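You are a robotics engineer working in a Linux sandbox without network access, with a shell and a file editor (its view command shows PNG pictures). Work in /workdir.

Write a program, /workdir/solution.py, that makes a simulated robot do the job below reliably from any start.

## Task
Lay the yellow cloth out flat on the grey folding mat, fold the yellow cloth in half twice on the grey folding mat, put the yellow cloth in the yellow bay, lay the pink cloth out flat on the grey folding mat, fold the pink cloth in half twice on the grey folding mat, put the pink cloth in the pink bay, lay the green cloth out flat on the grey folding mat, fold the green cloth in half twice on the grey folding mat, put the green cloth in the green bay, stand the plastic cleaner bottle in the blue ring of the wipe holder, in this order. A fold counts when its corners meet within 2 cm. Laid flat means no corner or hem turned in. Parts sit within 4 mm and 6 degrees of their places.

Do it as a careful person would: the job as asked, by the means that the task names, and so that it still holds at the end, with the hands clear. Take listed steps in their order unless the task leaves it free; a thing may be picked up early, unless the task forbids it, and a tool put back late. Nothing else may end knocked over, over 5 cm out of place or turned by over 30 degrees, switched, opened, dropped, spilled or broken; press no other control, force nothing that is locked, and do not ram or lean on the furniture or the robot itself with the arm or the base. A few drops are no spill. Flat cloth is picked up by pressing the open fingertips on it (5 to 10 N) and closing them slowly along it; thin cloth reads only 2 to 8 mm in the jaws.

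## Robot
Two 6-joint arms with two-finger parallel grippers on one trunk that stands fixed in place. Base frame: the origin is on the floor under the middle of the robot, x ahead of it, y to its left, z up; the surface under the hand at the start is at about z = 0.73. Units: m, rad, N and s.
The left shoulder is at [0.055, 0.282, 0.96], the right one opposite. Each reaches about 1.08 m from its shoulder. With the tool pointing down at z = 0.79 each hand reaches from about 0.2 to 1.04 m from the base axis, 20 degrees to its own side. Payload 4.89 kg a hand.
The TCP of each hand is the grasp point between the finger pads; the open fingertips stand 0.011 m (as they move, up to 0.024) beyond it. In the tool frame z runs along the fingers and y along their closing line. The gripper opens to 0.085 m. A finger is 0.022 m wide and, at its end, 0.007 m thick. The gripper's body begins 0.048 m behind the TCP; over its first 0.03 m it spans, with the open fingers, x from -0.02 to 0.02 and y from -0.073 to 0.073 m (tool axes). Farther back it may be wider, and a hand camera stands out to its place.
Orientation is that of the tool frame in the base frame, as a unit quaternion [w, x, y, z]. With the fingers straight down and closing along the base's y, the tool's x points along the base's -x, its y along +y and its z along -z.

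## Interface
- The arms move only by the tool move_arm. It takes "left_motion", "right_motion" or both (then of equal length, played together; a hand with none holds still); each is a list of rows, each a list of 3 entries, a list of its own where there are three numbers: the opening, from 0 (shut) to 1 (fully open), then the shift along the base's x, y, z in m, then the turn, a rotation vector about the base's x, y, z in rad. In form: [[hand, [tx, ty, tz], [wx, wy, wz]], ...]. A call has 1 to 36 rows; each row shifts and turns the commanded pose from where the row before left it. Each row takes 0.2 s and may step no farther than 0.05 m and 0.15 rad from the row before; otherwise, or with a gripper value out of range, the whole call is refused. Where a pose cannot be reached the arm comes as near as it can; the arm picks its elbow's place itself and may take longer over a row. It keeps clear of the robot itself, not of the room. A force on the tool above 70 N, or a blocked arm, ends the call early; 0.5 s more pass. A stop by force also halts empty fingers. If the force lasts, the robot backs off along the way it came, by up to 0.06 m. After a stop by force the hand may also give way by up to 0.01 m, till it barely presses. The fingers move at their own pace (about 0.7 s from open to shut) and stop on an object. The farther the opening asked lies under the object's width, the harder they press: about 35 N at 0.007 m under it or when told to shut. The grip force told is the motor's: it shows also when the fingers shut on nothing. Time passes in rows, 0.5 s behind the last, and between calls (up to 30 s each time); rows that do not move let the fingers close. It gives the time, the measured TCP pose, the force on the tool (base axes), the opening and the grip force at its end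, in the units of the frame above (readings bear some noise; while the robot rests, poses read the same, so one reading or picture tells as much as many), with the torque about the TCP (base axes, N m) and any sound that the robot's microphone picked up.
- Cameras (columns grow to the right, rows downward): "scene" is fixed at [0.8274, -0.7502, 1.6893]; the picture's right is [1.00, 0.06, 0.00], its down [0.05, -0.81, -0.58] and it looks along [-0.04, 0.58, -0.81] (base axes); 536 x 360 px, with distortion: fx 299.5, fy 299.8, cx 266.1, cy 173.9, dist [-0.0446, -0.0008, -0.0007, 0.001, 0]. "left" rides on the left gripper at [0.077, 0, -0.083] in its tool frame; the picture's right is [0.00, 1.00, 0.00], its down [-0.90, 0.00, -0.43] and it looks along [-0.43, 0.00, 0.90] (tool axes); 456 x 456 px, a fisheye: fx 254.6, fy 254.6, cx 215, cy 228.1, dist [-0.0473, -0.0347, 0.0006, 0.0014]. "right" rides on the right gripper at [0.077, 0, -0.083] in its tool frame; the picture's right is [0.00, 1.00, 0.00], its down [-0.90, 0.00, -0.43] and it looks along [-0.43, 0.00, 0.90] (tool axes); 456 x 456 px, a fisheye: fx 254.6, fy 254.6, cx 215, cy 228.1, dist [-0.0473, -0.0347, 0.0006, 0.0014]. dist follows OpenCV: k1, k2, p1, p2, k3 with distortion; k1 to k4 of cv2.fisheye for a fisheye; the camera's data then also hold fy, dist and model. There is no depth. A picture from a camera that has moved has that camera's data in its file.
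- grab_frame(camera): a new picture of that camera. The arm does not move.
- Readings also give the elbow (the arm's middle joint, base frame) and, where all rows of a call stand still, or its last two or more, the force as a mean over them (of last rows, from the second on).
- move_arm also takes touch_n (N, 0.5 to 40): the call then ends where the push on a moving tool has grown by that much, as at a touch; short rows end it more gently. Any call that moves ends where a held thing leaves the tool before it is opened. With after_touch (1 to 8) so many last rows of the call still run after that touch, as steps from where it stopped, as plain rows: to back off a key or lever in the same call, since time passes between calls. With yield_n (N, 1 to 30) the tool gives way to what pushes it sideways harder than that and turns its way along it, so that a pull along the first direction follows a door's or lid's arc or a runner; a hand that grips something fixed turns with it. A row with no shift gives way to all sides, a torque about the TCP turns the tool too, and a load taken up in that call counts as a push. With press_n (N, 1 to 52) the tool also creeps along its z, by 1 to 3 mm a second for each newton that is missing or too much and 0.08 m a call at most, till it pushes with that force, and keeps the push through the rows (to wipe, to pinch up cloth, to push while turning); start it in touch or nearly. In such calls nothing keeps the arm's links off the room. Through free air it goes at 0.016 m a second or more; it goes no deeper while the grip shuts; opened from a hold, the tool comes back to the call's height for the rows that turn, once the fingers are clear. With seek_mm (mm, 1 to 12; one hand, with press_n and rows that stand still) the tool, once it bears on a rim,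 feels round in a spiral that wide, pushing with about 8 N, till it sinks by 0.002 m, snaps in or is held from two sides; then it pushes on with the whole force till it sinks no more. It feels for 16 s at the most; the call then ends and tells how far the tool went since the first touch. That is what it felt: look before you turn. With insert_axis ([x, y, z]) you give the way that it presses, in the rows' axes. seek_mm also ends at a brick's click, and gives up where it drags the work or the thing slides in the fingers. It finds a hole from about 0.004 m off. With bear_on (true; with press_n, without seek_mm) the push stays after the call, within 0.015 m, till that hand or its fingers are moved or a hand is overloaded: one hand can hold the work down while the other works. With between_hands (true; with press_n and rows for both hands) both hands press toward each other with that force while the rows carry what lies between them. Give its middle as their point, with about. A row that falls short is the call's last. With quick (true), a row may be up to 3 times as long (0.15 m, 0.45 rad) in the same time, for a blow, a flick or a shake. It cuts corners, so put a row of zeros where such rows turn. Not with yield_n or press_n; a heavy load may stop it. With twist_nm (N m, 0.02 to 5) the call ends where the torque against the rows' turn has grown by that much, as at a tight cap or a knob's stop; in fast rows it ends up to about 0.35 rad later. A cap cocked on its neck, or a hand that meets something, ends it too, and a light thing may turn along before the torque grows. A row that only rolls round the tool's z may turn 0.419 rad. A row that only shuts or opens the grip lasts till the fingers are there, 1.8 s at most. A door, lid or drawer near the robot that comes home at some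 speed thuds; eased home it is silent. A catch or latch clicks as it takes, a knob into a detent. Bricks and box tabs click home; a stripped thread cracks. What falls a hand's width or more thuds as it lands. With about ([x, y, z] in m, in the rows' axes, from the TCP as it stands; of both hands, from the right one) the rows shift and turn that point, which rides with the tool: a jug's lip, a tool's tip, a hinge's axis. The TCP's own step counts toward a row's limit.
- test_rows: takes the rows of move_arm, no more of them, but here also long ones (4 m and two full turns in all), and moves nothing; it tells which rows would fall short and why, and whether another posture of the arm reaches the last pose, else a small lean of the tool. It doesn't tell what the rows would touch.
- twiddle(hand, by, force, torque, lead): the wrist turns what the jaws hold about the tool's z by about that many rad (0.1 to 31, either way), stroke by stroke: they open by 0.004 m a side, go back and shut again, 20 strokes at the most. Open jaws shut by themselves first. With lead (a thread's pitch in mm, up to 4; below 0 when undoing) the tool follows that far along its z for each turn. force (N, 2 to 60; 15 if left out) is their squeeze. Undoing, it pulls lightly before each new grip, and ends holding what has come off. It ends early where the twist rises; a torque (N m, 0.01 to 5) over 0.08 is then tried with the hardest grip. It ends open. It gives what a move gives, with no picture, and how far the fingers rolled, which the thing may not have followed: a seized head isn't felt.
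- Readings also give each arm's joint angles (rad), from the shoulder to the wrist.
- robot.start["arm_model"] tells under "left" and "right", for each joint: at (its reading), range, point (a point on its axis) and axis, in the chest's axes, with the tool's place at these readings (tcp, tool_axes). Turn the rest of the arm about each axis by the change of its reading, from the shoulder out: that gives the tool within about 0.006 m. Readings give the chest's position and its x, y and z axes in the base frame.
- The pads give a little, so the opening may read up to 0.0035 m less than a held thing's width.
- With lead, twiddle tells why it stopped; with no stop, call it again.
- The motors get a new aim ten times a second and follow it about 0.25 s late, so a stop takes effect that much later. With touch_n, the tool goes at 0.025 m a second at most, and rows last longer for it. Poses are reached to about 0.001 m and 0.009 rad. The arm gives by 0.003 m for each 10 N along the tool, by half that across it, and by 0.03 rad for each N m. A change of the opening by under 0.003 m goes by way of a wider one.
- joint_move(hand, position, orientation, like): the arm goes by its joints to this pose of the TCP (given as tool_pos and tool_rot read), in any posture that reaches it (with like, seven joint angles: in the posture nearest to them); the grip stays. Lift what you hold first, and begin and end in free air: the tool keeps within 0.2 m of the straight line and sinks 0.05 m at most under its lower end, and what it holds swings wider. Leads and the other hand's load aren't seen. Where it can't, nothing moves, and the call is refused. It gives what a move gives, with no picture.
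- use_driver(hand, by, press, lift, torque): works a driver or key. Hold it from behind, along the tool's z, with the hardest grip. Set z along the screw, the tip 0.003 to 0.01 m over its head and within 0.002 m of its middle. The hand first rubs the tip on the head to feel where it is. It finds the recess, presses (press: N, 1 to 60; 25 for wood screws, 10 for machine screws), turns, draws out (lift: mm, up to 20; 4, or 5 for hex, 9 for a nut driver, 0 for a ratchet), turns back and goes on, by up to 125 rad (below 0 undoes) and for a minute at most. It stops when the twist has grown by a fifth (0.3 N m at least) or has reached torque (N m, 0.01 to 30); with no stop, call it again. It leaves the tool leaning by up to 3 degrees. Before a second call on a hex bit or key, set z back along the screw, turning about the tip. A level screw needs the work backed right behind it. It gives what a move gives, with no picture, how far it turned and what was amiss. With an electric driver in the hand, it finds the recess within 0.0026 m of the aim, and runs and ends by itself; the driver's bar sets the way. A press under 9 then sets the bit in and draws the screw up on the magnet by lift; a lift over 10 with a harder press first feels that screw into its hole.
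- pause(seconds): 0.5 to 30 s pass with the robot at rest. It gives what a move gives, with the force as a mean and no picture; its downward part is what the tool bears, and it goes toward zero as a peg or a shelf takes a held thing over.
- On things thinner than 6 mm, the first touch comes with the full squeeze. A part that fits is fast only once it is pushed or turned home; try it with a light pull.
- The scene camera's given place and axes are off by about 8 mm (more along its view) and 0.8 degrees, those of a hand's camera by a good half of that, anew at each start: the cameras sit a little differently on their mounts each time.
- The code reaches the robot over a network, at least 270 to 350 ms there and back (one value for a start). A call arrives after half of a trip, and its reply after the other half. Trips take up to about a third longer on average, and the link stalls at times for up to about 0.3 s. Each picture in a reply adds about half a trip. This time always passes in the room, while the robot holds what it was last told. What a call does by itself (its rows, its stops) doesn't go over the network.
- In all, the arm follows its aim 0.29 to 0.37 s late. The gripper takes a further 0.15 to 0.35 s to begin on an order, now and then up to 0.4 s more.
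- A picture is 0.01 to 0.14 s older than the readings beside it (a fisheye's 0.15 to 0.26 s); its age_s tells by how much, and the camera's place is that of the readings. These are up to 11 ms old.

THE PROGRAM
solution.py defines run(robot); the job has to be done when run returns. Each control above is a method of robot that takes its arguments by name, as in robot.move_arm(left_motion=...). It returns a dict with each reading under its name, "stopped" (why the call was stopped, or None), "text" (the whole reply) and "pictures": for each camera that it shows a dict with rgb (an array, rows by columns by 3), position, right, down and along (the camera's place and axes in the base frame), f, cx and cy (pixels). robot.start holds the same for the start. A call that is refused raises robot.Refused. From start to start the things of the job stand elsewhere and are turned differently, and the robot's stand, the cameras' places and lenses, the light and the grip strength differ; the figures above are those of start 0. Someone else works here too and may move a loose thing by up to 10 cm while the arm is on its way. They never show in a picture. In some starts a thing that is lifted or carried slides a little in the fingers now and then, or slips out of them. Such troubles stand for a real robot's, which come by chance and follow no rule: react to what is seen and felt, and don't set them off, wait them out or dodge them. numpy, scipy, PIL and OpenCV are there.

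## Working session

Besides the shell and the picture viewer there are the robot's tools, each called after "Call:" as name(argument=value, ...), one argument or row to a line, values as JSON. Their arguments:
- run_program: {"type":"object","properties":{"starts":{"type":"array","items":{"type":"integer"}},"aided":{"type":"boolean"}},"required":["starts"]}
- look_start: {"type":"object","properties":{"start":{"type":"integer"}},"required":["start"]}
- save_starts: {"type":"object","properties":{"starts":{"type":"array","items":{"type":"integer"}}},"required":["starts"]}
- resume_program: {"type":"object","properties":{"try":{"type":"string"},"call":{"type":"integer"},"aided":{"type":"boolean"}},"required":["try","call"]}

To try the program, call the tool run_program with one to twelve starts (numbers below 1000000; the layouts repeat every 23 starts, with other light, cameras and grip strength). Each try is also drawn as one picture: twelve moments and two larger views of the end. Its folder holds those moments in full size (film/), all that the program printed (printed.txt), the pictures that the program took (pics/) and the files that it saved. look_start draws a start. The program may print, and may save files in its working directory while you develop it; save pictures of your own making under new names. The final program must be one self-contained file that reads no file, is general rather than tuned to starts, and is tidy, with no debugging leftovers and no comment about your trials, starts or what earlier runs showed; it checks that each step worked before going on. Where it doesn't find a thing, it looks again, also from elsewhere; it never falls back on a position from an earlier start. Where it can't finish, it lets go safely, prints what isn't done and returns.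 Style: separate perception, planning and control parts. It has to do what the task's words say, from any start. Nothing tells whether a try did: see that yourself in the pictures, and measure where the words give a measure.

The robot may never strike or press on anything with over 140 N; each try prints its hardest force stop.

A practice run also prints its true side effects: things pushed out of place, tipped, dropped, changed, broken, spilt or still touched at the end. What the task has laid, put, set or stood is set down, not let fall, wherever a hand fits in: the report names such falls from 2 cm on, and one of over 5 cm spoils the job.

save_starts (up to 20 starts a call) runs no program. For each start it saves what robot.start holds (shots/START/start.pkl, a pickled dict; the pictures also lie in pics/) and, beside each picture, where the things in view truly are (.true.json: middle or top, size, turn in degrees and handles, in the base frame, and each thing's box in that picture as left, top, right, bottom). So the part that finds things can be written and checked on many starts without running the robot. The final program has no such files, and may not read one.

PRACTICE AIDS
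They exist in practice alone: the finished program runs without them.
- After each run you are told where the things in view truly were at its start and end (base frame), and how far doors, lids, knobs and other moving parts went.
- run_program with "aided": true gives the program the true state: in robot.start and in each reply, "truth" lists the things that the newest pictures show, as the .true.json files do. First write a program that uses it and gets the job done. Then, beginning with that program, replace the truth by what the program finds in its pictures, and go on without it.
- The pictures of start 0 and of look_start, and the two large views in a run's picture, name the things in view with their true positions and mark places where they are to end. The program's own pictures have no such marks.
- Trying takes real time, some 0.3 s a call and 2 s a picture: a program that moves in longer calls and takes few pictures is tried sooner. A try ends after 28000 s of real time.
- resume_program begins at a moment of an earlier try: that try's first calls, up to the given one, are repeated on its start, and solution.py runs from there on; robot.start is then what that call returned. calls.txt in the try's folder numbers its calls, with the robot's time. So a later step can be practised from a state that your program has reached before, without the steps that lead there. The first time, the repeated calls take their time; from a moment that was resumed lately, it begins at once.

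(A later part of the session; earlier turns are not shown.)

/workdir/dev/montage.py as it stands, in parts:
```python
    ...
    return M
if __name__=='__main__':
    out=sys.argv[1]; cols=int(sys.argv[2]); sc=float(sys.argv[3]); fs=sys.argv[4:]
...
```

View /workdir/view/m.png

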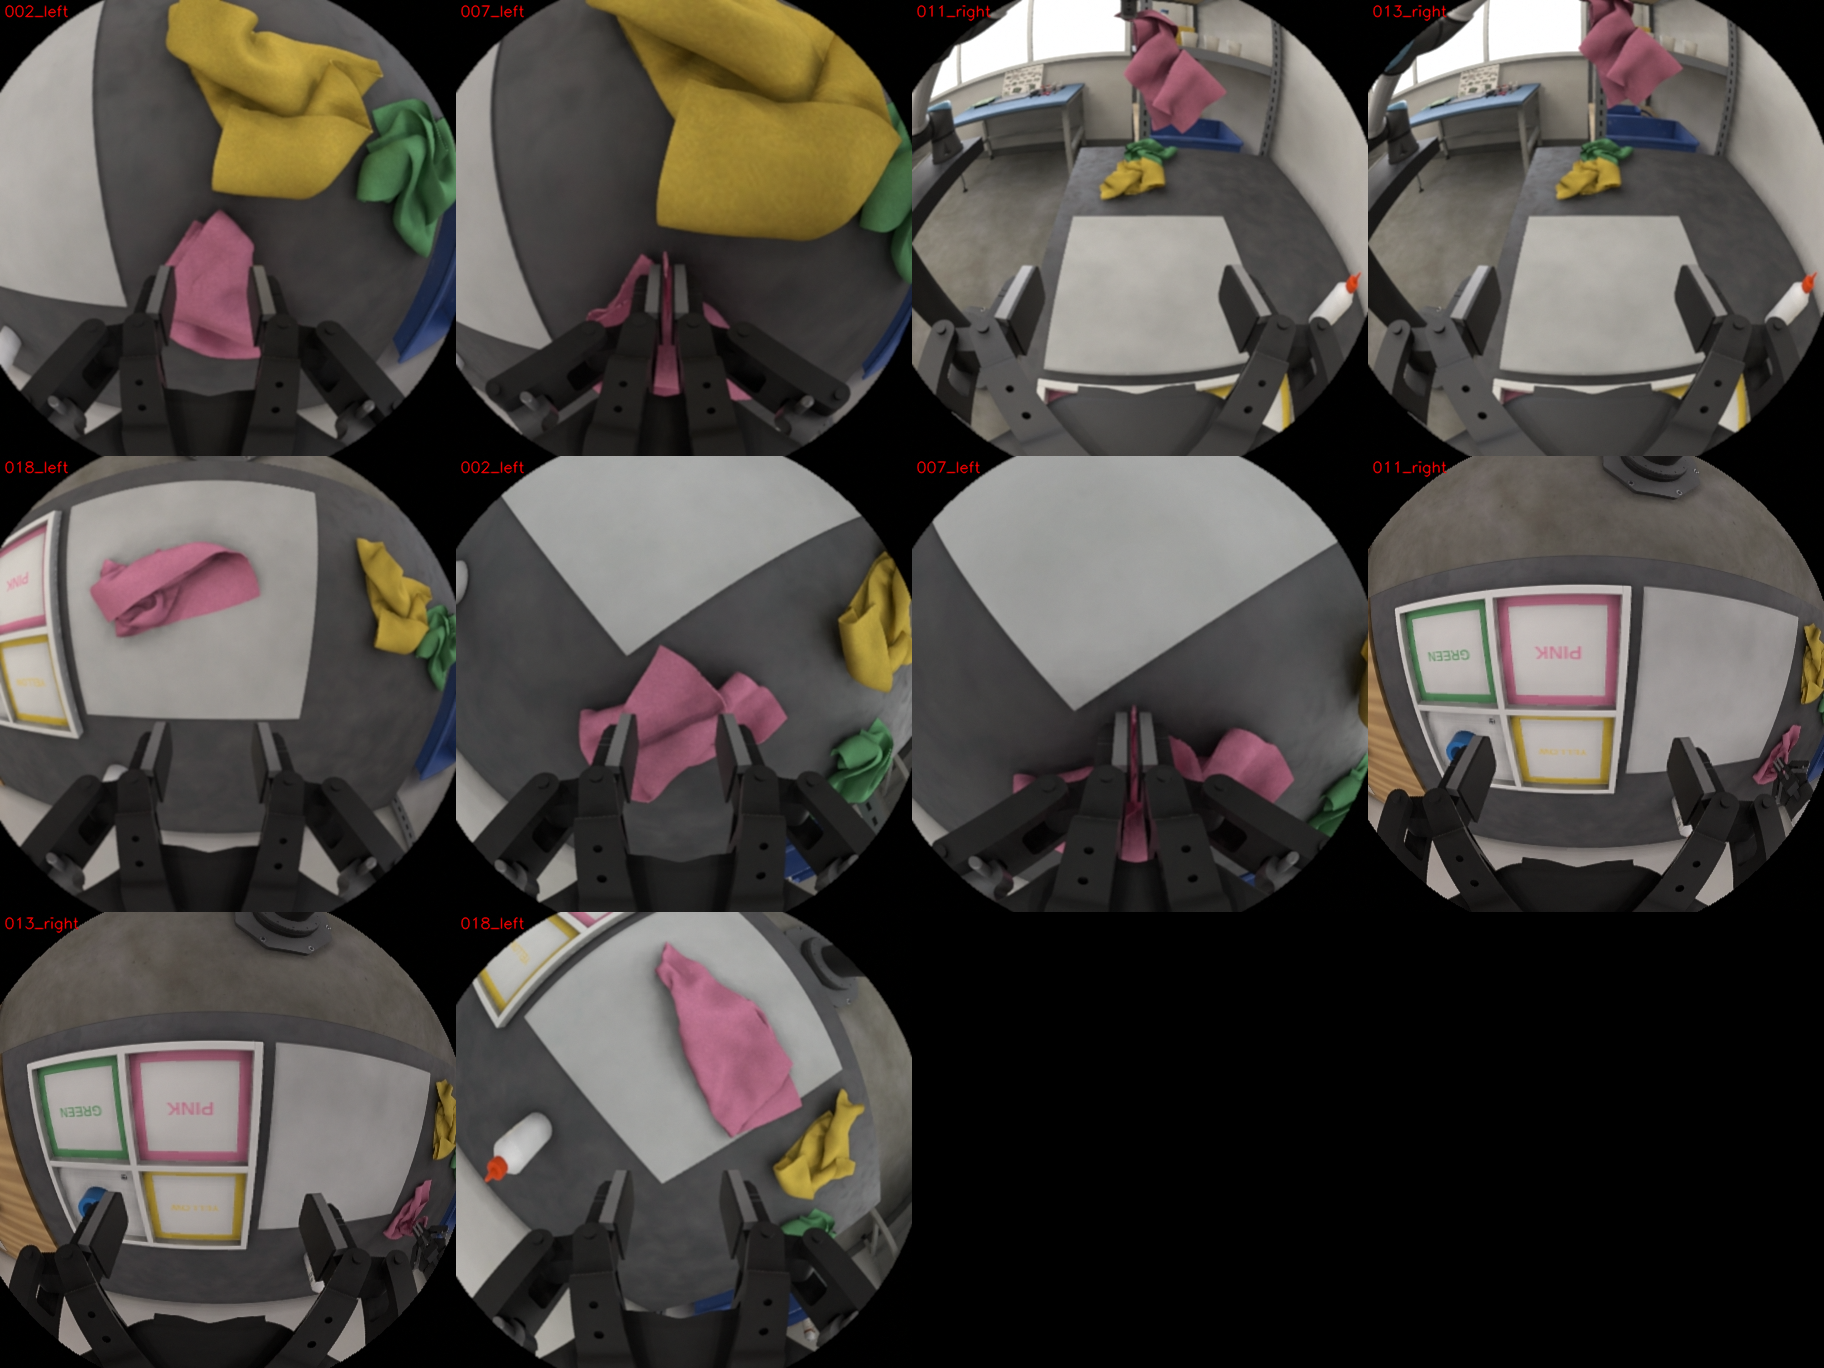

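```bash
cd /workdir
cat > dev/base.py <<'E'
import time, pickle
import cv2
import numpy as np
from scipy.optimize import least_squares
from scipy.spatial.transform import Rotation

HANDS = ("left", "right")
SIDE = {"left": 1.0, "right": -1.0}
UP = np.array([0.0, 0.0, 1.0])
FULL_GAP = 0.085
LOGF = None
def log(*a):
    global LOGF
    if LOGF is None: LOGF = open('log.txt', 'w')
    print(*[np.round(x, 4).tolist() if isinstance(x, np.ndarray) else round(float(x), 4) if isinstance(x, (float, np.floating)) else x for x in a], file=LOGF, flush=True)

def unit(v):
    v = np.asarray(v, float)
    return v / max(np.linalg.norm(v), 1e-12)
def heading(a): return np.array([np.cos(a), np.sin(a)])
def bearing(v): return np.arctan2(v[1], v[0])
def wrap(a, period=2 * np.pi): return (a + period / 2) % period - period / 2
def perp(v): return np.array([-v[1], v[0]])
def at(xy, z): return np.array([xy[0], xy[1], z])
def cross2(a, b): return a[..., 0] * b[..., 1] - a[..., 1] * b[..., 0]
DOWN = Rotation.from_rotvec([0, np.pi, 0])
def upright(yaw=0.0, lean=(0.0, 0.0)):
    """Tool pointing down, turned by yaw; its tip then swung toward the horizontal vector lean by |lean| rad."""
    return Rotation.from_rotvec([lean[1], -lean[0], 0]) * Rotation.from_rotvec([0, 0, yaw]) * DOWN

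class View:
    def __init__(self, pic, mount=None):
        self.rgb = np.asarray(pic["rgb"])
        self.fisheye = pic.get("model") == "fisheye"
        self.focal = np.array([pic["f"], pic.get("fy", pic["f"])])
        self.centre = np.array([pic["cx"], pic["cy"]])
        self.dist = np.array(pic.get("dist", np.zeros(5)), float)
        self.given_place = np.array(pic["position"], float)
        self.given_axes = Rotation.from_matrix([pic["right"], pic["down"], pic["along"]]).as_matrix()
        self.correct(np.zeros(6) if mount is None else mount)
    def correct(self, mount):
        self.place = self.given_place + mount[:3] @ self.given_axes
        self.axes = Rotation.from_rotvec(mount[3:]).as_matrix().T @ self.given_axes
    def project(self, points):
        c = (np.asarray(points, float) - self.place) @ self.axes.T
        x, y, z = c[..., 0], c[..., 1], c[..., 2]
        k = self.dist
        if self.fisheye:
            r = np.maximum(np.hypot(x, y), 1e-9)
            t = np.arctan2(r, z); t2 = np.minimum(t, 1.25) ** 2
            s = t * (1 + t2 * (k[0] + t2 * (k[1] + t2 * (k[2] + t2 * k[3])))) / r
            u, v = x * s, y * s
        else:
            z = np.maximum(z, 1e-6); x, y = x / z, y / z
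            r2 = np.minimum(x * x + y * y, 2.5)
            s = 1 + r2 * (k[0] + r2 * (k[1] + r2 * k[4]))
            u = x * s + 2 * k[2] * x * y + k[3] * (r2 + 2 * x * x)
            v = y * s + k[2] * (r2 + 2 * y * y) + 2 * k[3] * x * y
        return np.stack([u, v], -1) * self.focal + self.centre
    def rays(self, pixels):
        p = np.asarray(pixels, float).reshape(-1, 1, 2)
        K = np.array([[self.focal[0], 0, self.centre[0]], [0, self.focal[1], self.centre[1]], [0, 0, 1]])
        n = (cv2.fisheye.undistortPoints(p, K, self.dist[:4]) if self.fisheye else cv2.undistortPoints(p, K, self.dist))[:, 0]
        d = np.c_[n, np.ones(len(n))] @ self.axes
        return d / np.linalg.norm(d, axis=1, keepdims=True)
    def on_plane(self, pixels, z):
        d = self.rays(pixels)
        return (self.place + d * ((z - self.place[2]) / d[:, 2])[:, None])[:, :2]

class Grid:
    """A top view of the table: rows run along -x, columns along -y."""
    def __init__(self, centre, half, step=0.001):
        self.step = step; self.top = np.asarray(centre[:2], float) + half
        self.shape = tuple(int(round(2 * h / step)) for h in np.broadcast_to(half, 2))
    def xy(self, px): return self.top - np.asarray(px, float)[..., ::-1] * self.step
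    def px(self, xy): return ((self.top - np.asarray(xy, float)[..., :2]) / self.step)[..., ::-1]
    def warp(self, view, z, image=None):
        r, c = np.indices(self.shape)
        P = np.stack([self.top[0] - r * self.step, self.top[1] - c * self.step, np.full(self.shape, z)], -1)
        m = view.project(P).astype(np.float32)
        return cv2.remap(view.rgb if image is None else image, m, None, cv2.INTER_CUBIC if image is None else cv2.INTER_LINEAR)

HUES = {"yellow": (46, 16), "pink": (338, 22), "green": (138, 32), "blue": (212, 22), "orange": (14, 12)}
def colour_mask(rgb, colour):
    hsv = cv2.cvtColor(rgb.astype(np.float32) / 255, cv2.COLOR_RGB2HSV)
    hue, width = HUES[colour]
    sat = {"yellow": 0.45, "pink": 0.24, "green": 0.28, "blue": 0.45, "orange": 0.6}[colour]
    return ((np.abs(wrap(hsv[..., 0] - hue, 360)) < width) & (hsv[..., 1] > sat) & (hsv[..., 2] > 0.1)).astype(np.uint8)

def resample(poly, step):
    p = np.vstack([poly, poly[:1]]); s = np.r_[0, np.cumsum(np.linalg.norm(np.diff(p, axis=0), axis=1))]
    t = np.linspace(0, s[-1], max(int(s[-1] / step), 8), endpoint=False)
    return np.c_[np.interp(t, s, p[:, 0]), np.interp(t, s, p[:, 1])]

def outline_of(mask, grid):
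    cs, _ = cv2.findContours(mask, cv2.RETR_EXTERNAL, cv2.CHAIN_APPROX_NONE)
    if not cs: return None
    p = resample(grid.xy(max(cs, key=cv2.contourArea)[:, 0]), 0.001)
    return p if cross2(p, np.roll(p, -1, 0)).sum() > 0 else p[::-1]

# ---- arm
def reach_margin(hand, pos, rot):
    z = rot.apply([0, 0, 1])
    w = np.asarray(pos) - 0.242 * z - [0.06, 0.42 * SIDE[hand], 0.96]
    phi = bearing(w) + SIDE[hand] * np.arcsin(0.134 / max(np.hypot(w[0], w[1]), 0.14))
    lateral = at(perp(heading(phi)), 0)
    w = w - 0.1 * unit(np.cross(z, lateral))
    return 0.817 - np.hypot(w[:2] @ heading(phi), w[2])

def arm_heading(hand, xy):
    w = np.asarray(xy[:2]) - [0.06, 0.42 * SIDE[hand]]
    return bearing(w) + SIDE[hand] * np.arcsin(0.134 / max(np.hypot(*w), 0.14))

def leaned(hand, pos, yaw, margin=0.012, lean=(0, 0), along=None):
    d = heading(arm_heading(hand, pos)) if along is None else along
    for t in np.arange(0, 1.2, 0.02):
        rot = upright(yaw, np.asarray(lean) + t * d)
        if reach_margin(hand, pos, rot) >= margin: break
    return rot

def tip_length(gap):
    """How far the fingertips stand beyond the TCP."""
    return 0.024 - 0.013 * (gap / FULL_GAP) ** 2.5

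class Arms:
    def __init__(self, robot):
        self.robot = robot; self.state = robot.start; self.pos, self.rot, self.gap = {}, {}, {}
        self.n = 0; self.t0 = time.time()
        for h in HANDS:
            self.sync(h); self.gap[h] = 0.0 if self.state[h + "_finger_force"] > 5 else min(self.state[h + "_finger_gap"], FULL_GAP)
    def sync(self, h):
        q = self.state[h + "_tool_rot"]
        self.pos[h] = np.array(self.state[h + "_tool_pos"], float); self.rot[h] = Rotation.from_quat([*q[1:], q[0]])
    def call(self, rows, **kw):
        r = self.state = self.robot.move_arm(**{h + "_motion": v for h, v in rows.items()}, **kw)
        extra = [l for l in r['text'].split('\n') if not l.startswith(('left_', 'right_', 'chest', 'time_s', 'left joints', 'right joints', 'truth'))]
        log('t', r['time_s'], 'real', int(time.time() - self.t0), 'rows', len(next(iter(rows.values()))), kw, extra)
        for h in rows: log('    ', h, r[h + '_tool_pos'], 'err', np.array(r[h + '_tool_pos']) - self.pos[h], 'F', r[h + '_ft_force'], 'gap', r[h + '_finger_gap'], r[h + '_finger_force'])
        return r
    def go(self, *stages, **kw):
        """Each stage: {hand: (pos, rot, gap)}, 'step': metres per row, 'rows': least rows."""
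        hands = [h for h in HANDS if any(h in s for s in stages)]
        rows = {h: [] for h in hands}
        big = 3 if kw.get('quick') else 1
        for s in stages:
            n, legs = s.get("rows", 1), {}
            for h in hands:
                pos, rot, gap = (*s.get(h, ()), None, None, None)[:3]
                pos = self.pos[h] if pos is None else np.asarray(pos, float)
                rot = self.rot[h] if rot is None else rot
                legs[h] = pos - self.pos[h], (rot * self.rot[h].inv()).as_rotvec()
                n = max(n, np.ceil(np.linalg.norm(legs[h][0]) / s.get("step", 0.048 * big)), np.ceil(np.linalg.norm(legs[h][1]) / (0.145 * big)))
                self.pos[h], self.rot[h] = pos, rot
                if gap is not None: self.gap[h] = gap
            for h, (shift, turn) in legs.items():
                rows[h] += [[float(min(self.gap[h] / FULL_GAP, 1)), (shift / n).tolist(), (turn / n).tolist()]] * int(n)
        for i in range(0, len(rows[hands[0]]), 36):
            r = self.call({h: v[i:i + 36] for h, v in rows.items()}, **kw)
            if r["stopped"]: break
        for h in hands:
            if r["stopped"] or "press_n" in kw or np.linalg.norm(self.pos[h] - r[h + "_tool_pos"]) > 0.012:
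                self.sync(h)
                if "press_n" in kw: self.pos[h][2] -= 0.0003 * r[h + '_ft_force'][2]
        return r
    def look(self, cam, tag='', mount=None):
        r = self.state = self.robot.grab_frame(camera=cam); self.n += 1
        pickle.dump({'pic': r['pictures'][cam], 'truth': r.get('truth'), 'r': {k: v for k, v in r.items() if k not in ('pictures', 'truth')}}, open('f%03d_%s_%s.pkl' % (self.n, cam, tag), 'wb'))
        log('look', self.n, cam, tag, 'err', np.array(r[cam + '_tool_pos']) - self.pos[cam] if cam != 'scene' else '')
        self.truth = r.get('truth')
        return View(r['pictures'][cam], mount)
E
cat > dev/e3.py <<'E'
MAT=np.array([0.795,-0.055]); Z=0.733
GRID=Grid(MAT+[0,0.05],np.array([0.25,0.28]))
def watch(a):
    return {'left':(at(MAT+[0.0,0.11],0.98),upright(0),FULL_GAP),'right':(at(MAT+[0.02,-0.11],0.98),upright(0),FULL_GAP)}
def see(a,col,tag):
    ms=[]
    for h in HANDS:
        v=a.look(h,tag); a.sync(h); im=GRID.warp(v,Z+0.002); m=colour_mask(im,col); m[:,int(GRID.px([0,-0.235])[0]):]=0; ms.append(m)
    return outline_of(ms[0]&ms[1],GRID)
def grasp_at(o,i,inset=0.016):
    n=len(o); u=unit(unit(o[i]-o[(i+25)%n])+unit(o[i]-o[(i-25)%n]))
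    return o[i]-inset*u, u
def pinch(a,G,gap=0.034):
    s1={};s2={};s3={}
    for h,(p,u) in G.items():
        yaw=wrap(bearing(u),np.pi); z=Z+tip_length(gap)
        R=leaned(h,at(p,z),yaw,0.006)
        s1[h]=(at(p,z+0.06),leaned(h,at(p,z+0.06),yaw),gap); s2[h]=(at(p,z+0.012),R); s3[h]=(at(p,z+0.004),R)
    a.go(s1,s2,s3)
    a.go({**{h:() for h in G},'rows':2},*[{h:(None,None,g) for h in G} for g in (gap*0.6,gap*0.25,0)],press_n=6)
def yaw_of(R): return bearing(-R.apply([1,0,0]))
def leave(a,hs):
    a.go({**{h:(None,None,0.035) for h in hs}},{h:(a.pos[h]+[0,0,0.06],) for h in hs},watch(a))
def trail(a,h,L):
    s=SIDE[h]; p=a.pos[h]; y=yaw_of(a.rot[h])
    tail=MAT+[-0.03,-s*0.13+(0.0 if s>0 else 0.08)]; head=tail+[0,s*(L+0.01)]
    P=[at(p[:2],Z+0.15),at(tail+[-0.02,-s*0.03],Z+L+0.04),at(tail+[0,s*0.03],Z+L-0.02),at(head+[0,-s*0.04],Z+0.05),at(head,Z+0.032)]
    a.go(*[{h:(q,leaned(h,q,y))} for q in P])
def run(robot):
    a=Arms(robot)
    k=int(round(robot.start['pictures']['scene']['f']*10))
    col=['yellow','pink','pink','green'][k%4]; log(col); print(col)
    T={t['name']:t for t in robot.start['truth']}
    for yl,yr,dy,z in ((0.9,-0.9,0.16,1.0),(-0.9,0.9,0.12,0.93)):
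        a.go({'left':(at(MAT+[-0.06,dy],z),upright(yl)),'right':(at(MAT+[-0.06,-dy],z),upright(yr))},{'left':()},quick=True)
        for h in HANDS: a.look(h,'cal')
    if col=='green':
        c=np.array(T['green cloth']['centre'][:2])+[0,-0.01]
    else: c=np.array(T[col+' cloth']['centre'][:2])
    yaw=arm_heading('left',c); R=leaned('left',at(c,0.82),yaw)
    tip=at(c,0.738); zt=R.apply([0,0,1])
    a.go({'left':(tip-0.1*zt,R,0.04),'right':watch(a)['right']},{'left':(tip-0.035*zt,)},{'left':(tip-0.026*zt,)})
    a.go({'left':(None,None,0)})
    p=a.pos['left'].copy()
    q=p+[-0.02,0,0.12]
    a.go({'left':(q,leaned('left',q,yaw)),'right':(at(MAT+[-0.1,-0.4],0.98),)},{'left':(at(MAT+[-0.05,0.15],1.0),upright(0))})
    trail(a,'left',0.24); head=a.pos['left'][:2].copy(); leave(a,['left'])
    o=see(a,col,'trail1')
    i=np.argmax(np.linalg.norm(o-head,axis=1)); pinch(a,{'right':grasp_at(o,i)})
    a.go({'left':(at(MAT+[-0.1,0.45],0.98),),'right':(a.pos['right']+[0,0,0.2],leaned('right',a.pos['right']+[0,0,0.2],yaw_of(a.rot['right'])))})
    trail(a,'right',0.33); head=a.pos['right'][:2].copy(); leave(a,['right'])
    o=see(a,col,'trail2')
    for it in range(2):
        if it==0:
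            j=np.argmax(np.linalg.norm(o-head,axis=1)); i=np.argmax(np.linalg.norm(o-o[j],axis=1)); u=unit(o[j]-o[i])
            d=np.linalg.norm(o-o[i],axis=1); j=np.argmax(np.abs(cross2(o-o[i],u))*(d>0.2))
        else:
            u=unit(ends['left']-ends['right'])
            j=np.argmin(np.linalg.norm(o-ends['right'],axis=1)); j=np.argmax((o-o.mean(0))@unit(o[j]-o.mean(0)))
            i=np.argmax(np.abs(cross2(o-ends['right'],u))-0.2*np.linalg.norm(o-o[j],axis=1))
        if o[i][1]>o[j][1]: i,j=j,i
        if abs(o[i][1]-o[j][1])<0.08 and o[i][0]<o[j][0]: i,j=j,i
        G={'right':grasp_at(o,i),'left':grasp_at(o,j)}; log(G)
        pinch(a,G)
        D=np.linalg.norm(G['left'][0]-G['right'][0]); rot=np.pi/2-bearing(G['left'][0]-G['right'][0])
        Y={h:yaw_of(a.rot[h])+rot for h in HANDS}
        def both(x,z,D): return {h:(at([x,MAT[1]+SIDE[h]*D/2],z),leaned(h,at([x,MAT[1]+SIDE[h]*D/2],z),Y[h])) for h in HANDS}
        a.go({h:(a.pos[h]+[-0.01,0,0.1],leaned(h,a.pos[h]+[-0.01,0,0.1],yaw_of(a.rot[h]))) for h in HANDS},both(0.70,Z+0.3,D))
        a.go(both(0.70,Z+0.3,D+0.08),touch_n=2.5)
        D=np.linalg.norm(a.pos['left']-a.pos['right']); log('D',D); a.look('scene','held')
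        a.go(both(0.64,Z+0.28,D),both(0.68,Z+0.22,D),both(0.85,Z+0.05,D),both(0.895,Z+0.03,D))
        ends={h:a.pos[h][:2].copy() for h in HANDS}
        leave(a,HANDS); o=see(a,col,'spread%d'%it)
E
cat dev/base.py dev/e3.py > solution.py; python3 -c "
exec(open('solution.py').read())
for h,p in (('left',[0.9401,0.1335,0.7985]),('left',[0.9377,0.1512,0.8408]),('left',[0.9793,0.2975,0.7746]),('left',[0.9431,0.1337,0.7558]),('left',[0.8483,-0.0026,0.9698])): print(reach_margin(h,p,upright(0)))
print(upright(0,(0.3,0)).apply([0,0,1]), upright(0).as_matrix().round(2))
"
```

```text
-0.002768950360433231
-0.00038214178442597113
-0.0026508095626842643
-0.0025001837372076174
-0.006764239095995106
[ 0.29552021  0.         -0.95533649] [[-1.  0.  0.]
 [ 0.  1.  0.]
 [-0.  0. -1.]]
```

Call:
run_program(
  starts=[0,1,2,3,4,5,6,7,8,9,10,11],
  aided=true,
)

```text
start 0: the program crashed; ended at 2 s after 2 calls; force stops 0; side effects: none; picture: runs/005_start0/film.png
truly, at the start (base frame, m): yellow cloth middle [0.764, 0.237, 0.749]; grey folding mat top [0.795, -0.055, 0.733], turned -90.0 degrees; yellow bay top [0.903, -0.335, 0.735], turned -90.0 degrees; pink cloth middle [0.939, 0.2, 0.747]; pink bay top [0.725, -0.335, 0.735], turned -90.0 degrees; green cloth middle [0.814, 0.395, 0.746]; green bay top [0.725, -0.513, 0.735], turned -90.0 degrees; plastic cleaner bottle middle [1.09, -0.19, 0.804], turned 61.0 degrees
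truly, at the end (base frame, m): yellow cloth middle [0.764, 0.237, 0.749]; grey folding mat top [0.795, -0.055, 0.733], turned -90.0 degrees; yellow bay top [0.903, -0.335, 0.735], turned -90.0 degrees; pink cloth middle [0.939, 0.2, 0.747]; pink bay top [0.725, -0.335, 0.735], turned -90.0 degrees; green cloth middle [0.814, 0.395, 0.746]; green bay top [0.725, -0.513, 0.735], turned -90.0 degrees; plastic cleaner bottle middle [1.09, -0.19, 0.804], turned 61.0 degrees
green
Traceback (most recent call last):
  File "solution.py", line 206, in run
    for h in HANDS: a.look(h,'cal')
                    ~~~~~~^^^^^^^^^
  File "solution.py", line 168, in look
    log('look', self.n, cam, tag, 'err', np.array(r[cam + '_tool_pos']) - self.pos[cam] if cam != 'scene' else '')
                                                  ~^^^^^^^^^^^^^^^^^^^
KeyError: 'left_tool_pos'

start 1: the program crashed; ended at 2 s after 2 calls; force stops 0; side effects: none; picture: runs/005_start1/film.png
truly, at the start (base frame, m): yellow cloth middle [0.72, 0.205, 0.744]; grey folding mat top [0.795, -0.055, 0.733], turned -90.0 degrees; yellow bay top [0.903, -0.335, 0.735], turned -90.0 degrees; pink cloth middle [0.978, 0.183, 0.748]; pink bay top [0.725, -0.335, 0.735], turned -90.0 degrees; green cloth middle [0.814, 0.395, 0.746]; green bay top [0.725, -0.513, 0.735], turned -90.0 degrees; plastic cleaner bottle middle [1.058, -0.077, 0.804], turned 41.0 degrees; sample cup middle [0.88, 0.65, 1.13], turned 180.0 degrees
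truly, at the end (base frame, m): yellow cloth middle [0.72, 0.205, 0.744]; grey folding mat top [0.795, -0.055, 0.733], turned -90.0 degrees; yellow bay top [0.903, -0.335, 0.735], turned -90.0 degrees; pink cloth middle [0.978, 0.183, 0.748]; pink bay top [0.725, -0.335, 0.735], turned -90.0 degrees; green cloth middle [0.814, 0.395, 0.746]; green bay top [0.725, -0.513, 0.735], turned -90.0 degrees; plastic cleaner bottle middle [1.058, -0.077, 0.804], turned 41.0 degrees
pink
Traceback (most recent call last):
  File "solution.py", line 206, in run
    for h in HANDS: a.look(h,'cal')
                    ~~~~~~^^^^^^^^^
  File "solution.py", line 168, in look
    log('look', self.n, cam, tag, 'err', np.array(r[cam + '_tool_pos']) - self.pos[cam] if cam != 'scene' else '')
                                                  ~^^^^^^^^^^^^^^^^^^^
KeyError: 'left_tool_pos'

start 2: the program crashed; ended at 2 s after 2 calls; force stops 0; side effects: none; picture: runs/005_start2/film.png
truly, at the start (base frame, m): yellow cloth middle [0.764, 0.237, 0.749]; grey folding mat top [0.795, -0.055, 0.733], turned -90.0 degrees; yellow bay top [0.903, -0.335, 0.735], turned -90.0 degrees; pink cloth middle [0.978, 0.19, 0.747]; pink bay top [0.725, -0.335, 0.735], turned -90.0 degrees; green cloth middle [0.814, 0.395, 0.746]; green bay top [0.725, -0.513, 0.735], turned -90.0 degrees; plastic cleaner bottle middle [1.098, -0.3, 0.804], turned -100.0 degrees
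truly, at the end (base frame, m): yellow cloth middle [0.764, 0.237, 0.749]; grey folding mat top [0.795, -0.055, 0.733], turned -90.0 degrees; yellow bay top [0.903, -0.335, 0.735], turned -90.0 degrees; pink cloth middle [0.978, 0.19, 0.747]; pink bay top [0.725, -0.335, 0.735], turned -90.0 degrees; green cloth middle [0.814, 0.395, 0.746]; green bay top [0.725, -0.513, 0.735], turned -90.0 degrees; plastic cleaner bottle middle [1.098, -0.3, 0.804], turned -100.0 degrees
green
Traceback (most recent call last):
  File "solution.py", line 206, in run
    for h in HANDS: a.look(h,'cal')
                    ~~~~~~^^^^^^^^^
  File "solution.py", line 168, in look
    log('look', self.n, cam, tag, 'err', np.array(r[cam + '_tool_pos']) - self.pos[cam] if cam != 'scene' else '')
                                                  ~^^^^^^^^^^^^^^^^^^^
KeyError: 'left_tool_pos'

start 3: the program crashed; ended at 2 s after 2 calls; force stops 0; side effects: none; picture: runs/005_start3/film.png
truly, at the start (base frame, m): yellow cloth middle [0.735, 0.182, 0.748]; grey folding mat top [0.795, -0.055, 0.733], turned -90.0 degrees; yellow bay top [0.903, -0.335, 0.735], turned -90.0 degrees; pink cloth middle [0.95, 0.228, 0.757]; pink bay top [0.725, -0.335, 0.735], turned -90.0 degrees; green cloth middle [0.814, 0.395, 0.746]; green bay top [0.725, -0.513, 0.735], turned -90.0 degrees; plastic cleaner bottle middle [1.048, -0.154, 0.804], turned -173.0 degrees
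truly, at the end (base frame, m): yellow cloth middle [0.735, 0.182, 0.748]; grey folding mat top [0.795, -0.055, 0.733], turned -90.0 degrees; yellow bay top [0.903, -0.335, 0.735], turned -90.0 degrees; pink cloth middle [0.95, 0.228, 0.757]; pink bay top [0.725, -0.335, 0.735], turned -90.0 degrees; green cloth middle [0.814, 0.395, 0.746]; green bay top [0.725, -0.513, 0.735], turned -90.0 degrees; plastic cleaner bottle middle [1.048, -0.154, 0.804], turned -173.0 degrees
pink
Traceback (most recent call last):
  File "solution.py", line 206, in run
    for h in HANDS: a.look(h,'cal')
                    ~~~~~~^^^^^^^^^
  File "solution.py", line 168, in look
    log('look', self.n, cam, tag, 'err', np.array(r[cam + '_tool_pos']) - self.pos[cam] if cam != 'scene' else '')
                                                  ~^^^^^^^^^^^^^^^^^^^
KeyError: 'left_tool_pos'

start 4: the program crashed; ended at 2 s after 2 calls; force stops 0; side effects: none; picture: runs/005_start4/film.png
truly, at the start (base frame, m): yellow cloth middle [0.764, 0.237, 0.749]; grey folding mat top [0.795, -0.055, 0.733], turned -90.0 degrees; yellow bay top [0.903, -0.335, 0.735], turned -90.0 degrees; pink cloth middle [0.953, 0.199, 0.751]; pink bay top [0.725, -0.335, 0.735], turned -90.0 degrees; green cloth middle [0.814, 0.395, 0.746]; green bay top [0.725, -0.513, 0.735], turned -90.0 degrees; plastic cleaner bottle middle [1.073, -0.264, 0.804], turned 43.0 degrees
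truly, at the end (base frame, m): yellow cloth middle [0.764, 0.237, 0.749]; grey folding mat top [0.795, -0.055, 0.733], turned -90.0 degrees; yellow bay top [0.903, -0.335, 0.735], turned -90.0 degrees; pink cloth middle [0.953, 0.199, 0.751]; pink bay top [0.725, -0.335, 0.735], turned -90.0 degrees; green cloth middle [0.814, 0.395, 0.746]; green bay top [0.725, -0.513, 0.735], turned -90.0 degrees; plastic cleaner bottle middle [1.073, -0.264, 0.804], turned 43.0 degrees
pink
Traceback (most recent call last):
  File "solution.py", line 206, in run
    for h in HANDS: a.look(h,'cal')
                    ~~~~~~^^^^^^^^^
  File "solution.py", line 168, in look
    log('look', self.n, cam, tag, 'err', np.array(r[cam + '_tool_pos']) - self.pos[cam] if cam != 'scene' else '')
                                                  ~^^^^^^^^^^^^^^^^^^^
KeyError: 'left_tool_pos'

start 5: the program crashed; ended at 3 s after 2 calls; force stops 0; side effects: none; picture: runs/005_start5/film.png
truly, at the start (base frame, m): yellow cloth middle [0.763, 0.237, 0.749]; grey folding mat top [0.795, -0.055, 0.733], turned -90.0 degrees; yellow bay top [0.903, -0.335, 0.735], turned -90.0 degrees; pink cloth middle [0.93, 0.23, 0.752]; pink bay top [0.725, -0.335, 0.735], turned -90.0 degrees; green cloth middle [0.813, 0.396, 0.746]; green bay top [0.725, -0.513, 0.735], turned -90.0 degrees; plastic cleaner bottle middle [1.033, -0.081, 0.804], turned -171.0 degrees; sample cup middle [0.88, 0.65, 1.13], turned -180.0 degrees; sample cup middle [0.97, 0.64, 1.13], turned -180.0 degrees
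truly, at the end (base frame, m): yellow cloth middle [0.763, 0.237, 0.749]; grey folding mat top [0.795, -0.055, 0.733], turned -90.0 degrees; yellow bay top [0.903, -0.335, 0.735], turned -90.0 degrees; pink cloth middle [0.93, 0.23, 0.752]; pink bay top [0.725, -0.335, 0.735], turned -90.0 degrees; green cloth middle [0.813, 0.396, 0.746]; green bay top [0.725, -0.513, 0.735], turned -90.0 degrees; plastic cleaner bottle middle [1.033, -0.081, 0.804], turned -171.0 degrees
green
Traceback (most recent call last):
  File "solution.py", line 206, in run
    for h in HANDS: a.look(h,'cal')
                    ~~~~~~^^^^^^^^^
  File "solution.py", line 168, in look
    log('look', self.n, cam, tag, 'err', np.array(r[cam + '_tool_pos']) - self.pos[cam] if cam != 'scene' else '')
                                                  ~^^^^^^^^^^^^^^^^^^^
KeyError: 'left_tool_pos'

start 6: the program crashed; ended at 2 s after 2 calls; force stops 0; side effects: none; picture: runs/005_start6/film.png
truly, at the start (base frame, m): yellow cloth middle [0.764, 0.237, 0.749]; grey folding mat top [0.795, -0.055, 0.733], turned -90.0 degrees; yellow bay top [0.903, -0.335, 0.735], turned -90.0 degrees; pink cloth middle [0.958, 0.182, 0.748]; pink bay top [0.725, -0.335, 0.735], turned -90.0 degrees; green cloth middle [0.814, 0.395, 0.746]; green bay top [0.725, -0.513, 0.735], turned -90.0 degrees; plastic cleaner bottle middle [1.066, -0.302, 0.804], turned -122.0 degrees
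truly, at the end (base frame, m): yellow cloth middle [0.764, 0.237, 0.749]; grey folding mat top [0.795, -0.055, 0.733], turned -90.0 degrees; yellow bay top [0.903, -0.335, 0.735], turned -90.0 degrees; pink cloth middle [0.958, 0.182, 0.748]; pink bay top [0.725, -0.335, 0.735], turned -90.0 degrees; green cloth middle [0.814, 0.395, 0.746]; green bay top [0.725, -0.513, 0.735], turned -90.0 degrees; plastic cleaner bottle middle [1.066, -0.302, 0.804], turned -122.0 degrees
pink
Traceback (most recent call last):
  File "solution.py", line 206, in run
    for h in HANDS: a.look(h,'cal')
                    ~~~~~~^^^^^^^^^
  File "solution.py", line 168, in look
    log('look', self.n, cam, tag, 'err', np.array(r[cam + '_tool_pos']) - self.pos[cam] if cam != 'scene' else '')
                                                  ~^^^^^^^^^^^^^^^^^^^
KeyError: 'left_tool_pos'

start 7: the program crashed; ended at 3 s after 2 calls; force stops 0; side effects: none; picture: runs/005_start7/film.png
truly, at the start (base frame, m): yellow cloth middle [0.764, 0.237, 0.749]; grey folding mat top [0.795, -0.055, 0.733], turned -90.0 degrees; yellow bay top [0.903, -0.335, 0.735], turned -90.0 degrees; pink cloth middle [0.997, 0.22, 0.746]; pink bay top [0.725, -0.335, 0.735], turned -90.0 degrees; green cloth middle [0.814, 0.395, 0.746]; green bay top [0.725, -0.513, 0.735], turned -90.0 degrees; plastic cleaner bottle middle [1.047, -0.223, 0.804], turned -159.0 degrees
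truly, at the end (base frame, m): yellow cloth middle [0.764, 0.237, 0.749]; grey folding mat top [0.795, -0.055, 0.733], turned -90.0 degrees; yellow bay top [0.903, -0.335, 0.735], turned -90.0 degrees; pink cloth middle [0.997, 0.22, 0.746]; pink bay top [0.725, -0.335, 0.735], turned -90.0 degrees; green cloth middle [0.814, 0.395, 0.746]; green bay top [0.725, -0.513, 0.735], turned -90.0 degrees; plastic cleaner bottle middle [1.047, -0.223, 0.804], turned -159.0 degrees
pink
Traceback (most recent call last):
  File "solution.py", line 206, in run
    for h in HANDS: a.look(h,'cal')
                    ~~~~~~^^^^^^^^^
  File "solution.py", line 168, in look
    log('look', self.n, cam, tag, 'err', np.array(r[cam + '_tool_pos']) - self.pos[cam] if cam != 'scene' else '')
                                                  ~^^^^^^^^^^^^^^^^^^^
KeyError: 'left_tool_pos'

start 8: the program crashed; ended at 2 s after 2 calls; force stops 0; side effects: none; picture: runs/005_start8/film.png
truly, at the start (base frame, m): yellow cloth middle [0.764, 0.237, 0.749]; grey folding mat top [0.795, -0.055, 0.733], turned -90.0 degrees; yellow bay top [0.903, -0.335, 0.735], turned -90.0 degrees; pink cloth middle [0.963, 0.195, 0.75]; pink bay top [0.725, -0.335, 0.735], turned -90.0 degrees; green cloth middle [0.814, 0.395, 0.746]; green bay top [0.725, -0.513, 0.735], turned -90.0 degrees; plastic cleaner bottle middle [1.075, -0.225, 0.804], turned 47.0 degrees; sample cup middle [0.88, 0.65, 1.13], turned 180.0 degrees
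truly, at the end (base frame, m): yellow cloth middle [0.764, 0.237, 0.749]; grey folding mat top [0.795, -0.055, 0.733], turned -90.0 degrees; yellow bay top [0.903, -0.335, 0.735], turned -90.0 degrees; pink cloth middle [0.963, 0.195, 0.75]; pink bay top [0.725, -0.335, 0.735], turned -90.0 degrees; green cloth middle [0.814, 0.395, 0.746]; green bay top [0.725, -0.513, 0.735], turned -90.0 degrees; plastic cleaner bottle middle [1.075, -0.225, 0.804], turned 47.0 degrees
pink
Traceback (most recent call last):
  File "solution.py", line 206, in run
    for h in HANDS: a.look(h,'cal')
                    ~~~~~~^^^^^^^^^
  File "solution.py", line 168, in look
    log('look', self.n, cam, tag, 'err', np.array(r[cam + '_tool_pos']) - self.pos[cam] if cam != 'scene' else '')
                                                  ~^^^^^^^^^^^^^^^^^^^
KeyError: 'left_tool_pos'

start 9: the program crashed; ended at 4 s after 2 calls; force stops 0; side effects: none; picture: runs/005_start9/film.png
truly, at the start (base frame, m): yellow cloth middle [0.764, 0.237, 0.749]; grey folding mat top [0.795, -0.055, 0.733], turned -90.0 degrees; yellow bay top [0.903, -0.335, 0.735], turned -90.0 degrees; pink cloth middle [0.961, 0.199, 0.75]; pink bay top [0.725, -0.335, 0.735], turned -90.0 degrees; green cloth middle [0.814, 0.395, 0.746]; green bay top [0.725, -0.513, 0.735], turned -90.0 degrees; plastic cleaner bottle middle [1.048, -0.27, 0.804], turned -96.0 degrees; sample cup middle [0.88, 0.65, 1.13], turned 180.0 degrees
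truly, at the end (base frame, m): yellow cloth middle [0.764, 0.237, 0.749]; grey folding mat top [0.795, -0.055, 0.733], turned -90.0 degrees; yellow bay top [0.903, -0.335, 0.735], turned -90.0 degrees; pink cloth middle [0.961, 0.199, 0.75]; pink bay top [0.725, -0.335, 0.735], turned -90.0 degrees; green cloth middle [0.814, 0.395, 0.746]; green bay top [0.725, -0.513, 0.735], turned -90.0 degrees; plastic cleaner bottle middle [1.048, -0.27, 0.804], turned -96.0 degrees
pink
Traceback (most recent call last):
  File "solution.py", line 206, in run
    for h in HANDS: a.look(h,'cal')
                    ~~~~~~^^^^^^^^^
  File "solution.py", line 168, in look
    log('look', self.n, cam, tag, 'err', np.array(r[cam + '_tool_pos']) - self.pos[cam] if cam != 'scene' else '')
                                                  ~^^^^^^^^^^^^^^^^^^^
KeyError: 'left_tool_pos'

start 10: the program crashed; ended at 3 s after 2 calls; force stops 0; side effects: none; picture: runs/005_start10/film.png
truly, at the start (base frame, m): yellow cloth middle [0.764, 0.237, 0.749]; grey folding mat top [0.795, -0.055, 0.733], turned -90.0 degrees; yellow bay top [0.903, -0.335, 0.735], turned -90.0 degrees; pink cloth middle [0.945, 0.173, 0.745]; pink bay top [0.725, -0.335, 0.735], turned -90.0 degrees; green cloth middle [0.814, 0.395, 0.746]; green bay top [0.725, -0.513, 0.735], turned -90.0 degrees; plastic cleaner bottle middle [1.031, -0.02, 0.804], turned 36.0 degrees
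truly, at the end (base frame, m): yellow cloth middle [0.764, 0.237, 0.749]; grey folding mat top [0.795, -0.055, 0.733], turned -90.0 degrees; yellow bay top [0.903, -0.335, 0.735], turned -90.0 degrees; pink cloth middle [0.945, 0.173, 0.745]; pink bay top [0.725, -0.335, 0.735], turned -90.0 degrees; green cloth middle [0.814, 0.395, 0.746]; green bay top [0.725, -0.513, 0.735], turned -90.0 degrees; plastic cleaner bottle middle [1.031, -0.02, 0.804], turned 36.0 degrees
green
Traceback (most recent call last):
  File "solution.py", line 206, in run
    for h in HANDS: a.look(h,'cal')
                    ~~~~~~^^^^^^^^^
  File "solution.py", line 168, in look
    log('look', self.n, cam, tag, 'err', np.array(r[cam + '_tool_pos']) - self.pos[cam] if cam != 'scene' else '')
                                                  ~^^^^^^^^^^^^^^^^^^^
KeyError: 'left_tool_pos'

start 11: the program crashed; ended at 2 s after 2 calls; force stops 0; side effects: none; picture: runs/005_start11/film.png
truly, at the start (base frame, m): yellow cloth middle [0.764, 0.237, 0.749]; grey folding mat top [0.795, -0.055, 0.733], turned -90.0 degrees; yellow bay top [0.903, -0.335, 0.735], turned -90.0 degrees; pink cloth middle [0.969, 0.185, 0.751]; pink bay top [0.725, -0.335, 0.735], turned -90.0 degrees; green cloth middle [0.814, 0.395, 0.746]; green bay top [0.725, -0.513, 0.735], turned -90.0 degrees; plastic cleaner bottle middle [1.068, -0.187, 0.804], turned -11.0 degrees
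truly, at the end (base frame, m): yellow cloth middle [0.764, 0.237, 0.749]; grey folding mat top [0.795, -0.055, 0.733], turned -90.0 degrees; yellow bay top [0.903, -0.335, 0.735], turned -90.0 degrees; pink cloth middle [0.969, 0.185, 0.751]; pink bay top [0.725, -0.335, 0.735], turned -90.0 degrees; green cloth middle [0.814, 0.395, 0.746]; green bay top [0.725, -0.513, 0.735], turned -90.0 degrees; plastic cleaner bottle middle [1.068, -0.187, 0.804], turned -11.0 degrees
pink
Traceback (most recent call last):
  File "solution.py", line 206, in run
    for h in HANDS: a.look(h,'cal')
                    ~~~~~~^^^^^^^^^
  File "solution.py", line 168, in look
    log('look', self.n, cam, tag, 'err', np.array(r[cam + '_tool_pos']) - self.pos[cam] if cam != 'scene' else '')
                                                  ~^^^^^^^^^^^^^^^^^^^
KeyError: 'left_tool_pos'
```

```bash
cd /workdir; for d in runs/005*; do echo $d $(head -1 $d/log.txt) $(grep '^t ' $d/log.txt | tail -1 | cut -c1-30) $(grep '^D' $d/log.txt); done
```

```text
runs/005_start0 green t 1.6 real 2 rows 4 {'quick':
runs/005_start1 pink t 1.7 real 2 rows 4 {'quick':
runs/005_start10 green t 2.0 real 3 rows 4 {'quick':
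runs/005_start11 pink t 1.7 real 2 rows 4 {'quick':
runs/005_start2 green t 1.9 real 2 rows 4 {'quick':
runs/005_start3 pink t 1.8 real 2 rows 4 {'quick':
runs/005_start4 pink t 1.7 real 1 rows 4 {'quick':
runs/005_start5 green t 1.8 real 2 rows 4 {'quick':
runs/005_start6 pink t 1.7 real 2 rows 4 {'quick':
runs/005_start7 pink t 2.0 real 2 rows 4 {'quick':
runs/005_start8 pink t 1.8 real 2 rows 4 {'quick':
runs/005_start9 pink t 2.9 real 3 rows 5 {'quick':
```

```bash
cd /workdir; python3 - <<'E'
import pickle
d=pickle.load(open('runs/004_start0/f001_left_.pkl','rb')); print(d['r'])
s=open('dev/base.py').read()
s=s.replace("r = self.state = self.robot.grab_frame(camera=cam); self.n += 1","r = self.robot.grab_frame(camera=cam); self.n += 1")
s=s.replace("{k: v for k, v in r.items() if k not in ('pictures', 'truth')}}","{k: v for k, v in self.state.items() if k not in ('pictures', 'truth')}}")
s=s.replace("log('look', self.n, cam, tag, 'err', np.array(r[cam + '_tool_pos']) - self.pos[cam] if cam != 'scene' else '')","log('look', self.n, cam, tag)")
open('dev/base.py','w').write(s)
s=open('dev/e3.py').read().replace("v=a.look(h,tag); a.sync(h);","v=a.look(h,tag);")
open('dev/e3.py','w').write(s)
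E
cat > dev/guard.py <<'E'

_run = run
def run(robot):
    import traceback
    try: _run(robot)
    except Exception as e:
        log(traceback.format_exc()); print('EXC', repr(e)[:100])
E
cat > dev/mock.py <<'E'
"""Kinematic stand-in for the robot: checks row limits and reach, draws a flat world. For smoke tests only."""
import sys, os, pickle, json, runpy, tempfile
import numpy as np, cv2
from scipy.spatial.transform import Rotation as R
sys.path.insert(0,'/workdir/dev')
B=runpy.run_path('/workdir/dev/base.py')
class Refused(Exception): pass
class Mock:
    Refused=Refused
    def __init__(s,k=0):
        s.start=pickle.load(open(f'/workdir/shots/{k}/start.pkl','rb'))
        s.start['truth']=json.load(open(f'/workdir/shots/{k}/pics/000_scene.true.json'))['things']
        s.p={h:np.array(s.start[h+'_tool_pos']) for h in B['HANDS']}
        s.R={h:R.from_quat(np.roll(s.start[h+'_tool_rot'],-1)) for h in B['HANDS']}
        s.g={h:1 for h in B['HANDS']}; s.t=0
        s.G=B['Grid']([0.9,0],np.array([0.5,0.8]),0.001); s.draw()
    def draw(s,polys=None):
        w=np.full(s.G.shape+(3,),85,np.uint8)
        def poly(P,c): cv2.fillPoly(w,[np.round(s.G.px(np.array(P))).astype(np.int32)],c)
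        sq=lambda c,h:np.array(c)+h*np.array([[1,1],[1,-1],[-1,-1],[-1,1]])
        poly(sq([0.795,-0.055],0.165),(175,175,172))
        poly(sq([0.78,-0.055],0.125),getattr(s,'col',(190,160,40)))
        s.w=w
    def reply(s,**kw):
        r=dict(stopped=None,text='',time_s=round(s.t,1),pictures={},truth=s.start['truth'])
        for h in s.p:
            r[h+'_tool_pos']=s.p[h].tolist(); r[h+'_tool_rot']=np.roll(s.R[h].as_quat(),1).tolist()
            r[h+'_ft_force']=r[h+'_mean force']=[0,0,6.0 if 'press_n' in kw else 0]; r[h+'_finger_gap']=max(s.g[h]*0.085,0.0025); r[h+'_finger_force']=30*(s.g[h]==0)
            r[h+'_joint angles']=s.start[h+'_joint angles']
        return r
    def move_arm(s,left_motion=None,right_motion=None,**kw):
        big=3 if kw.get('quick') else 1
        M={h:m for h,m in (('left',left_motion),('right',right_motion)) if m is not None}
        assert len({len(m) for m in M.values()})==1
        json.dumps([M,kw])
        n=len(next(iter(M.values()))); assert 1<=n<=36
        worst={h:1 for h in M}; near=1
        for i in range(n):
            for h,m in M.items():
                g,d,w=m[i]; assert 0<=g<=1 and np.linalg.norm(d)<=0.05*big and np.linalg.norm(w)<=0.15*big,(m[i])
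                s.p[h]=s.p[h]+d; s.R[h]=R.from_rotvec(w)*s.R[h]; s.g[h]=g
                worst[h]=min(worst[h],B['reach_margin'](h,s.p[h],s.R[h]))
            near=min(near,np.linalg.norm(s.p['left']-s.p['right']))
        s.t+=0.2*n+0.9
        for h in M:
            if worst[h]<0.002: print('t',round(s.t,1),'REACH',h,round(worst[h],3),s.p[h].round(3))
        if near<0.12: print('t',round(s.t,1),'NEAR',near)
        return s.reply(**kw)
    def pause(s,seconds): s.t+=seconds; return s.reply()
    def grab_frame(s,camera):
        pic=dict(s.start['pictures'][camera]); s.t+=0.3
        if camera!='scene':
            T=s.R[camera]; pic['position']=s.p[camera]+T.apply([0.077,0,-0.083]); pic['right']=T.apply([0,1,0]); pic['down']=T.apply([-0.903,0,-0.4296]); pic['along']=T.apply([-0.4296,0,0.903])
        v=B['View'](pic); H,W=pic['rgb'].shape[:2]
        uv=np.indices((H,W))[::-1].reshape(2,-1).T
        m=s.G.px(v.on_plane(uv,0.733)).reshape(H,W,2).astype(np.float32)
        pic['rgb']=cv2.remap(s.w,m,None,cv2.INTER_LINEAR)
        return dict(pictures={camera:pic},truth=s.start['truth'],stopped=None,text='')
if __name__=='__main__':
    d=tempfile.mkdtemp(); os.chdir(d)
    m=Mock(int(sys.argv[1]))
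    if len(sys.argv)>2: m.col={'pink':(190,100,130),'green':(60,140,80),'yellow':(190,160,40)}[sys.argv[2]]; m.draw()
    runpy.run_path('/workdir/solution.py')['run'](m); print('t',m.t)
    if os.path.exists('log.txt'):
        L=open('log.txt').read()
        if 'Traceback' in L: print(L[L.index('Traceback'):])
    import shutil; shutil.rmtree(d)
E
sed -i "s/col=\['yellow','pink','pink','green'\]\[k%4\]; log(col); print(col)/col=['pink','yellow','pink','green','pink','yellow','green'][k%7]; log(col)/" dev/e3.py
python3 -c "
import pickle
for i in range(12): print(['pink','yellow','pink','green','pink','yellow','green'][int(round(pickle.load(open(f'shots/{i}/start.pkl','rb'))['pictures']['scene']['f']*10))%7],end=' ')"
cat dev/base.py dev/e3.py dev/guard.py > solution.py; python3 dev/mock.py 0 green;  python3 dev/mock.py 1 pink
```

```text
{'stopped': None, 'text': 'taken', 'taken': ''}
green pink yellow pink pink yellow pink yellow green yellow pink green t 74.99999999999997
t 74.59999999999997
```

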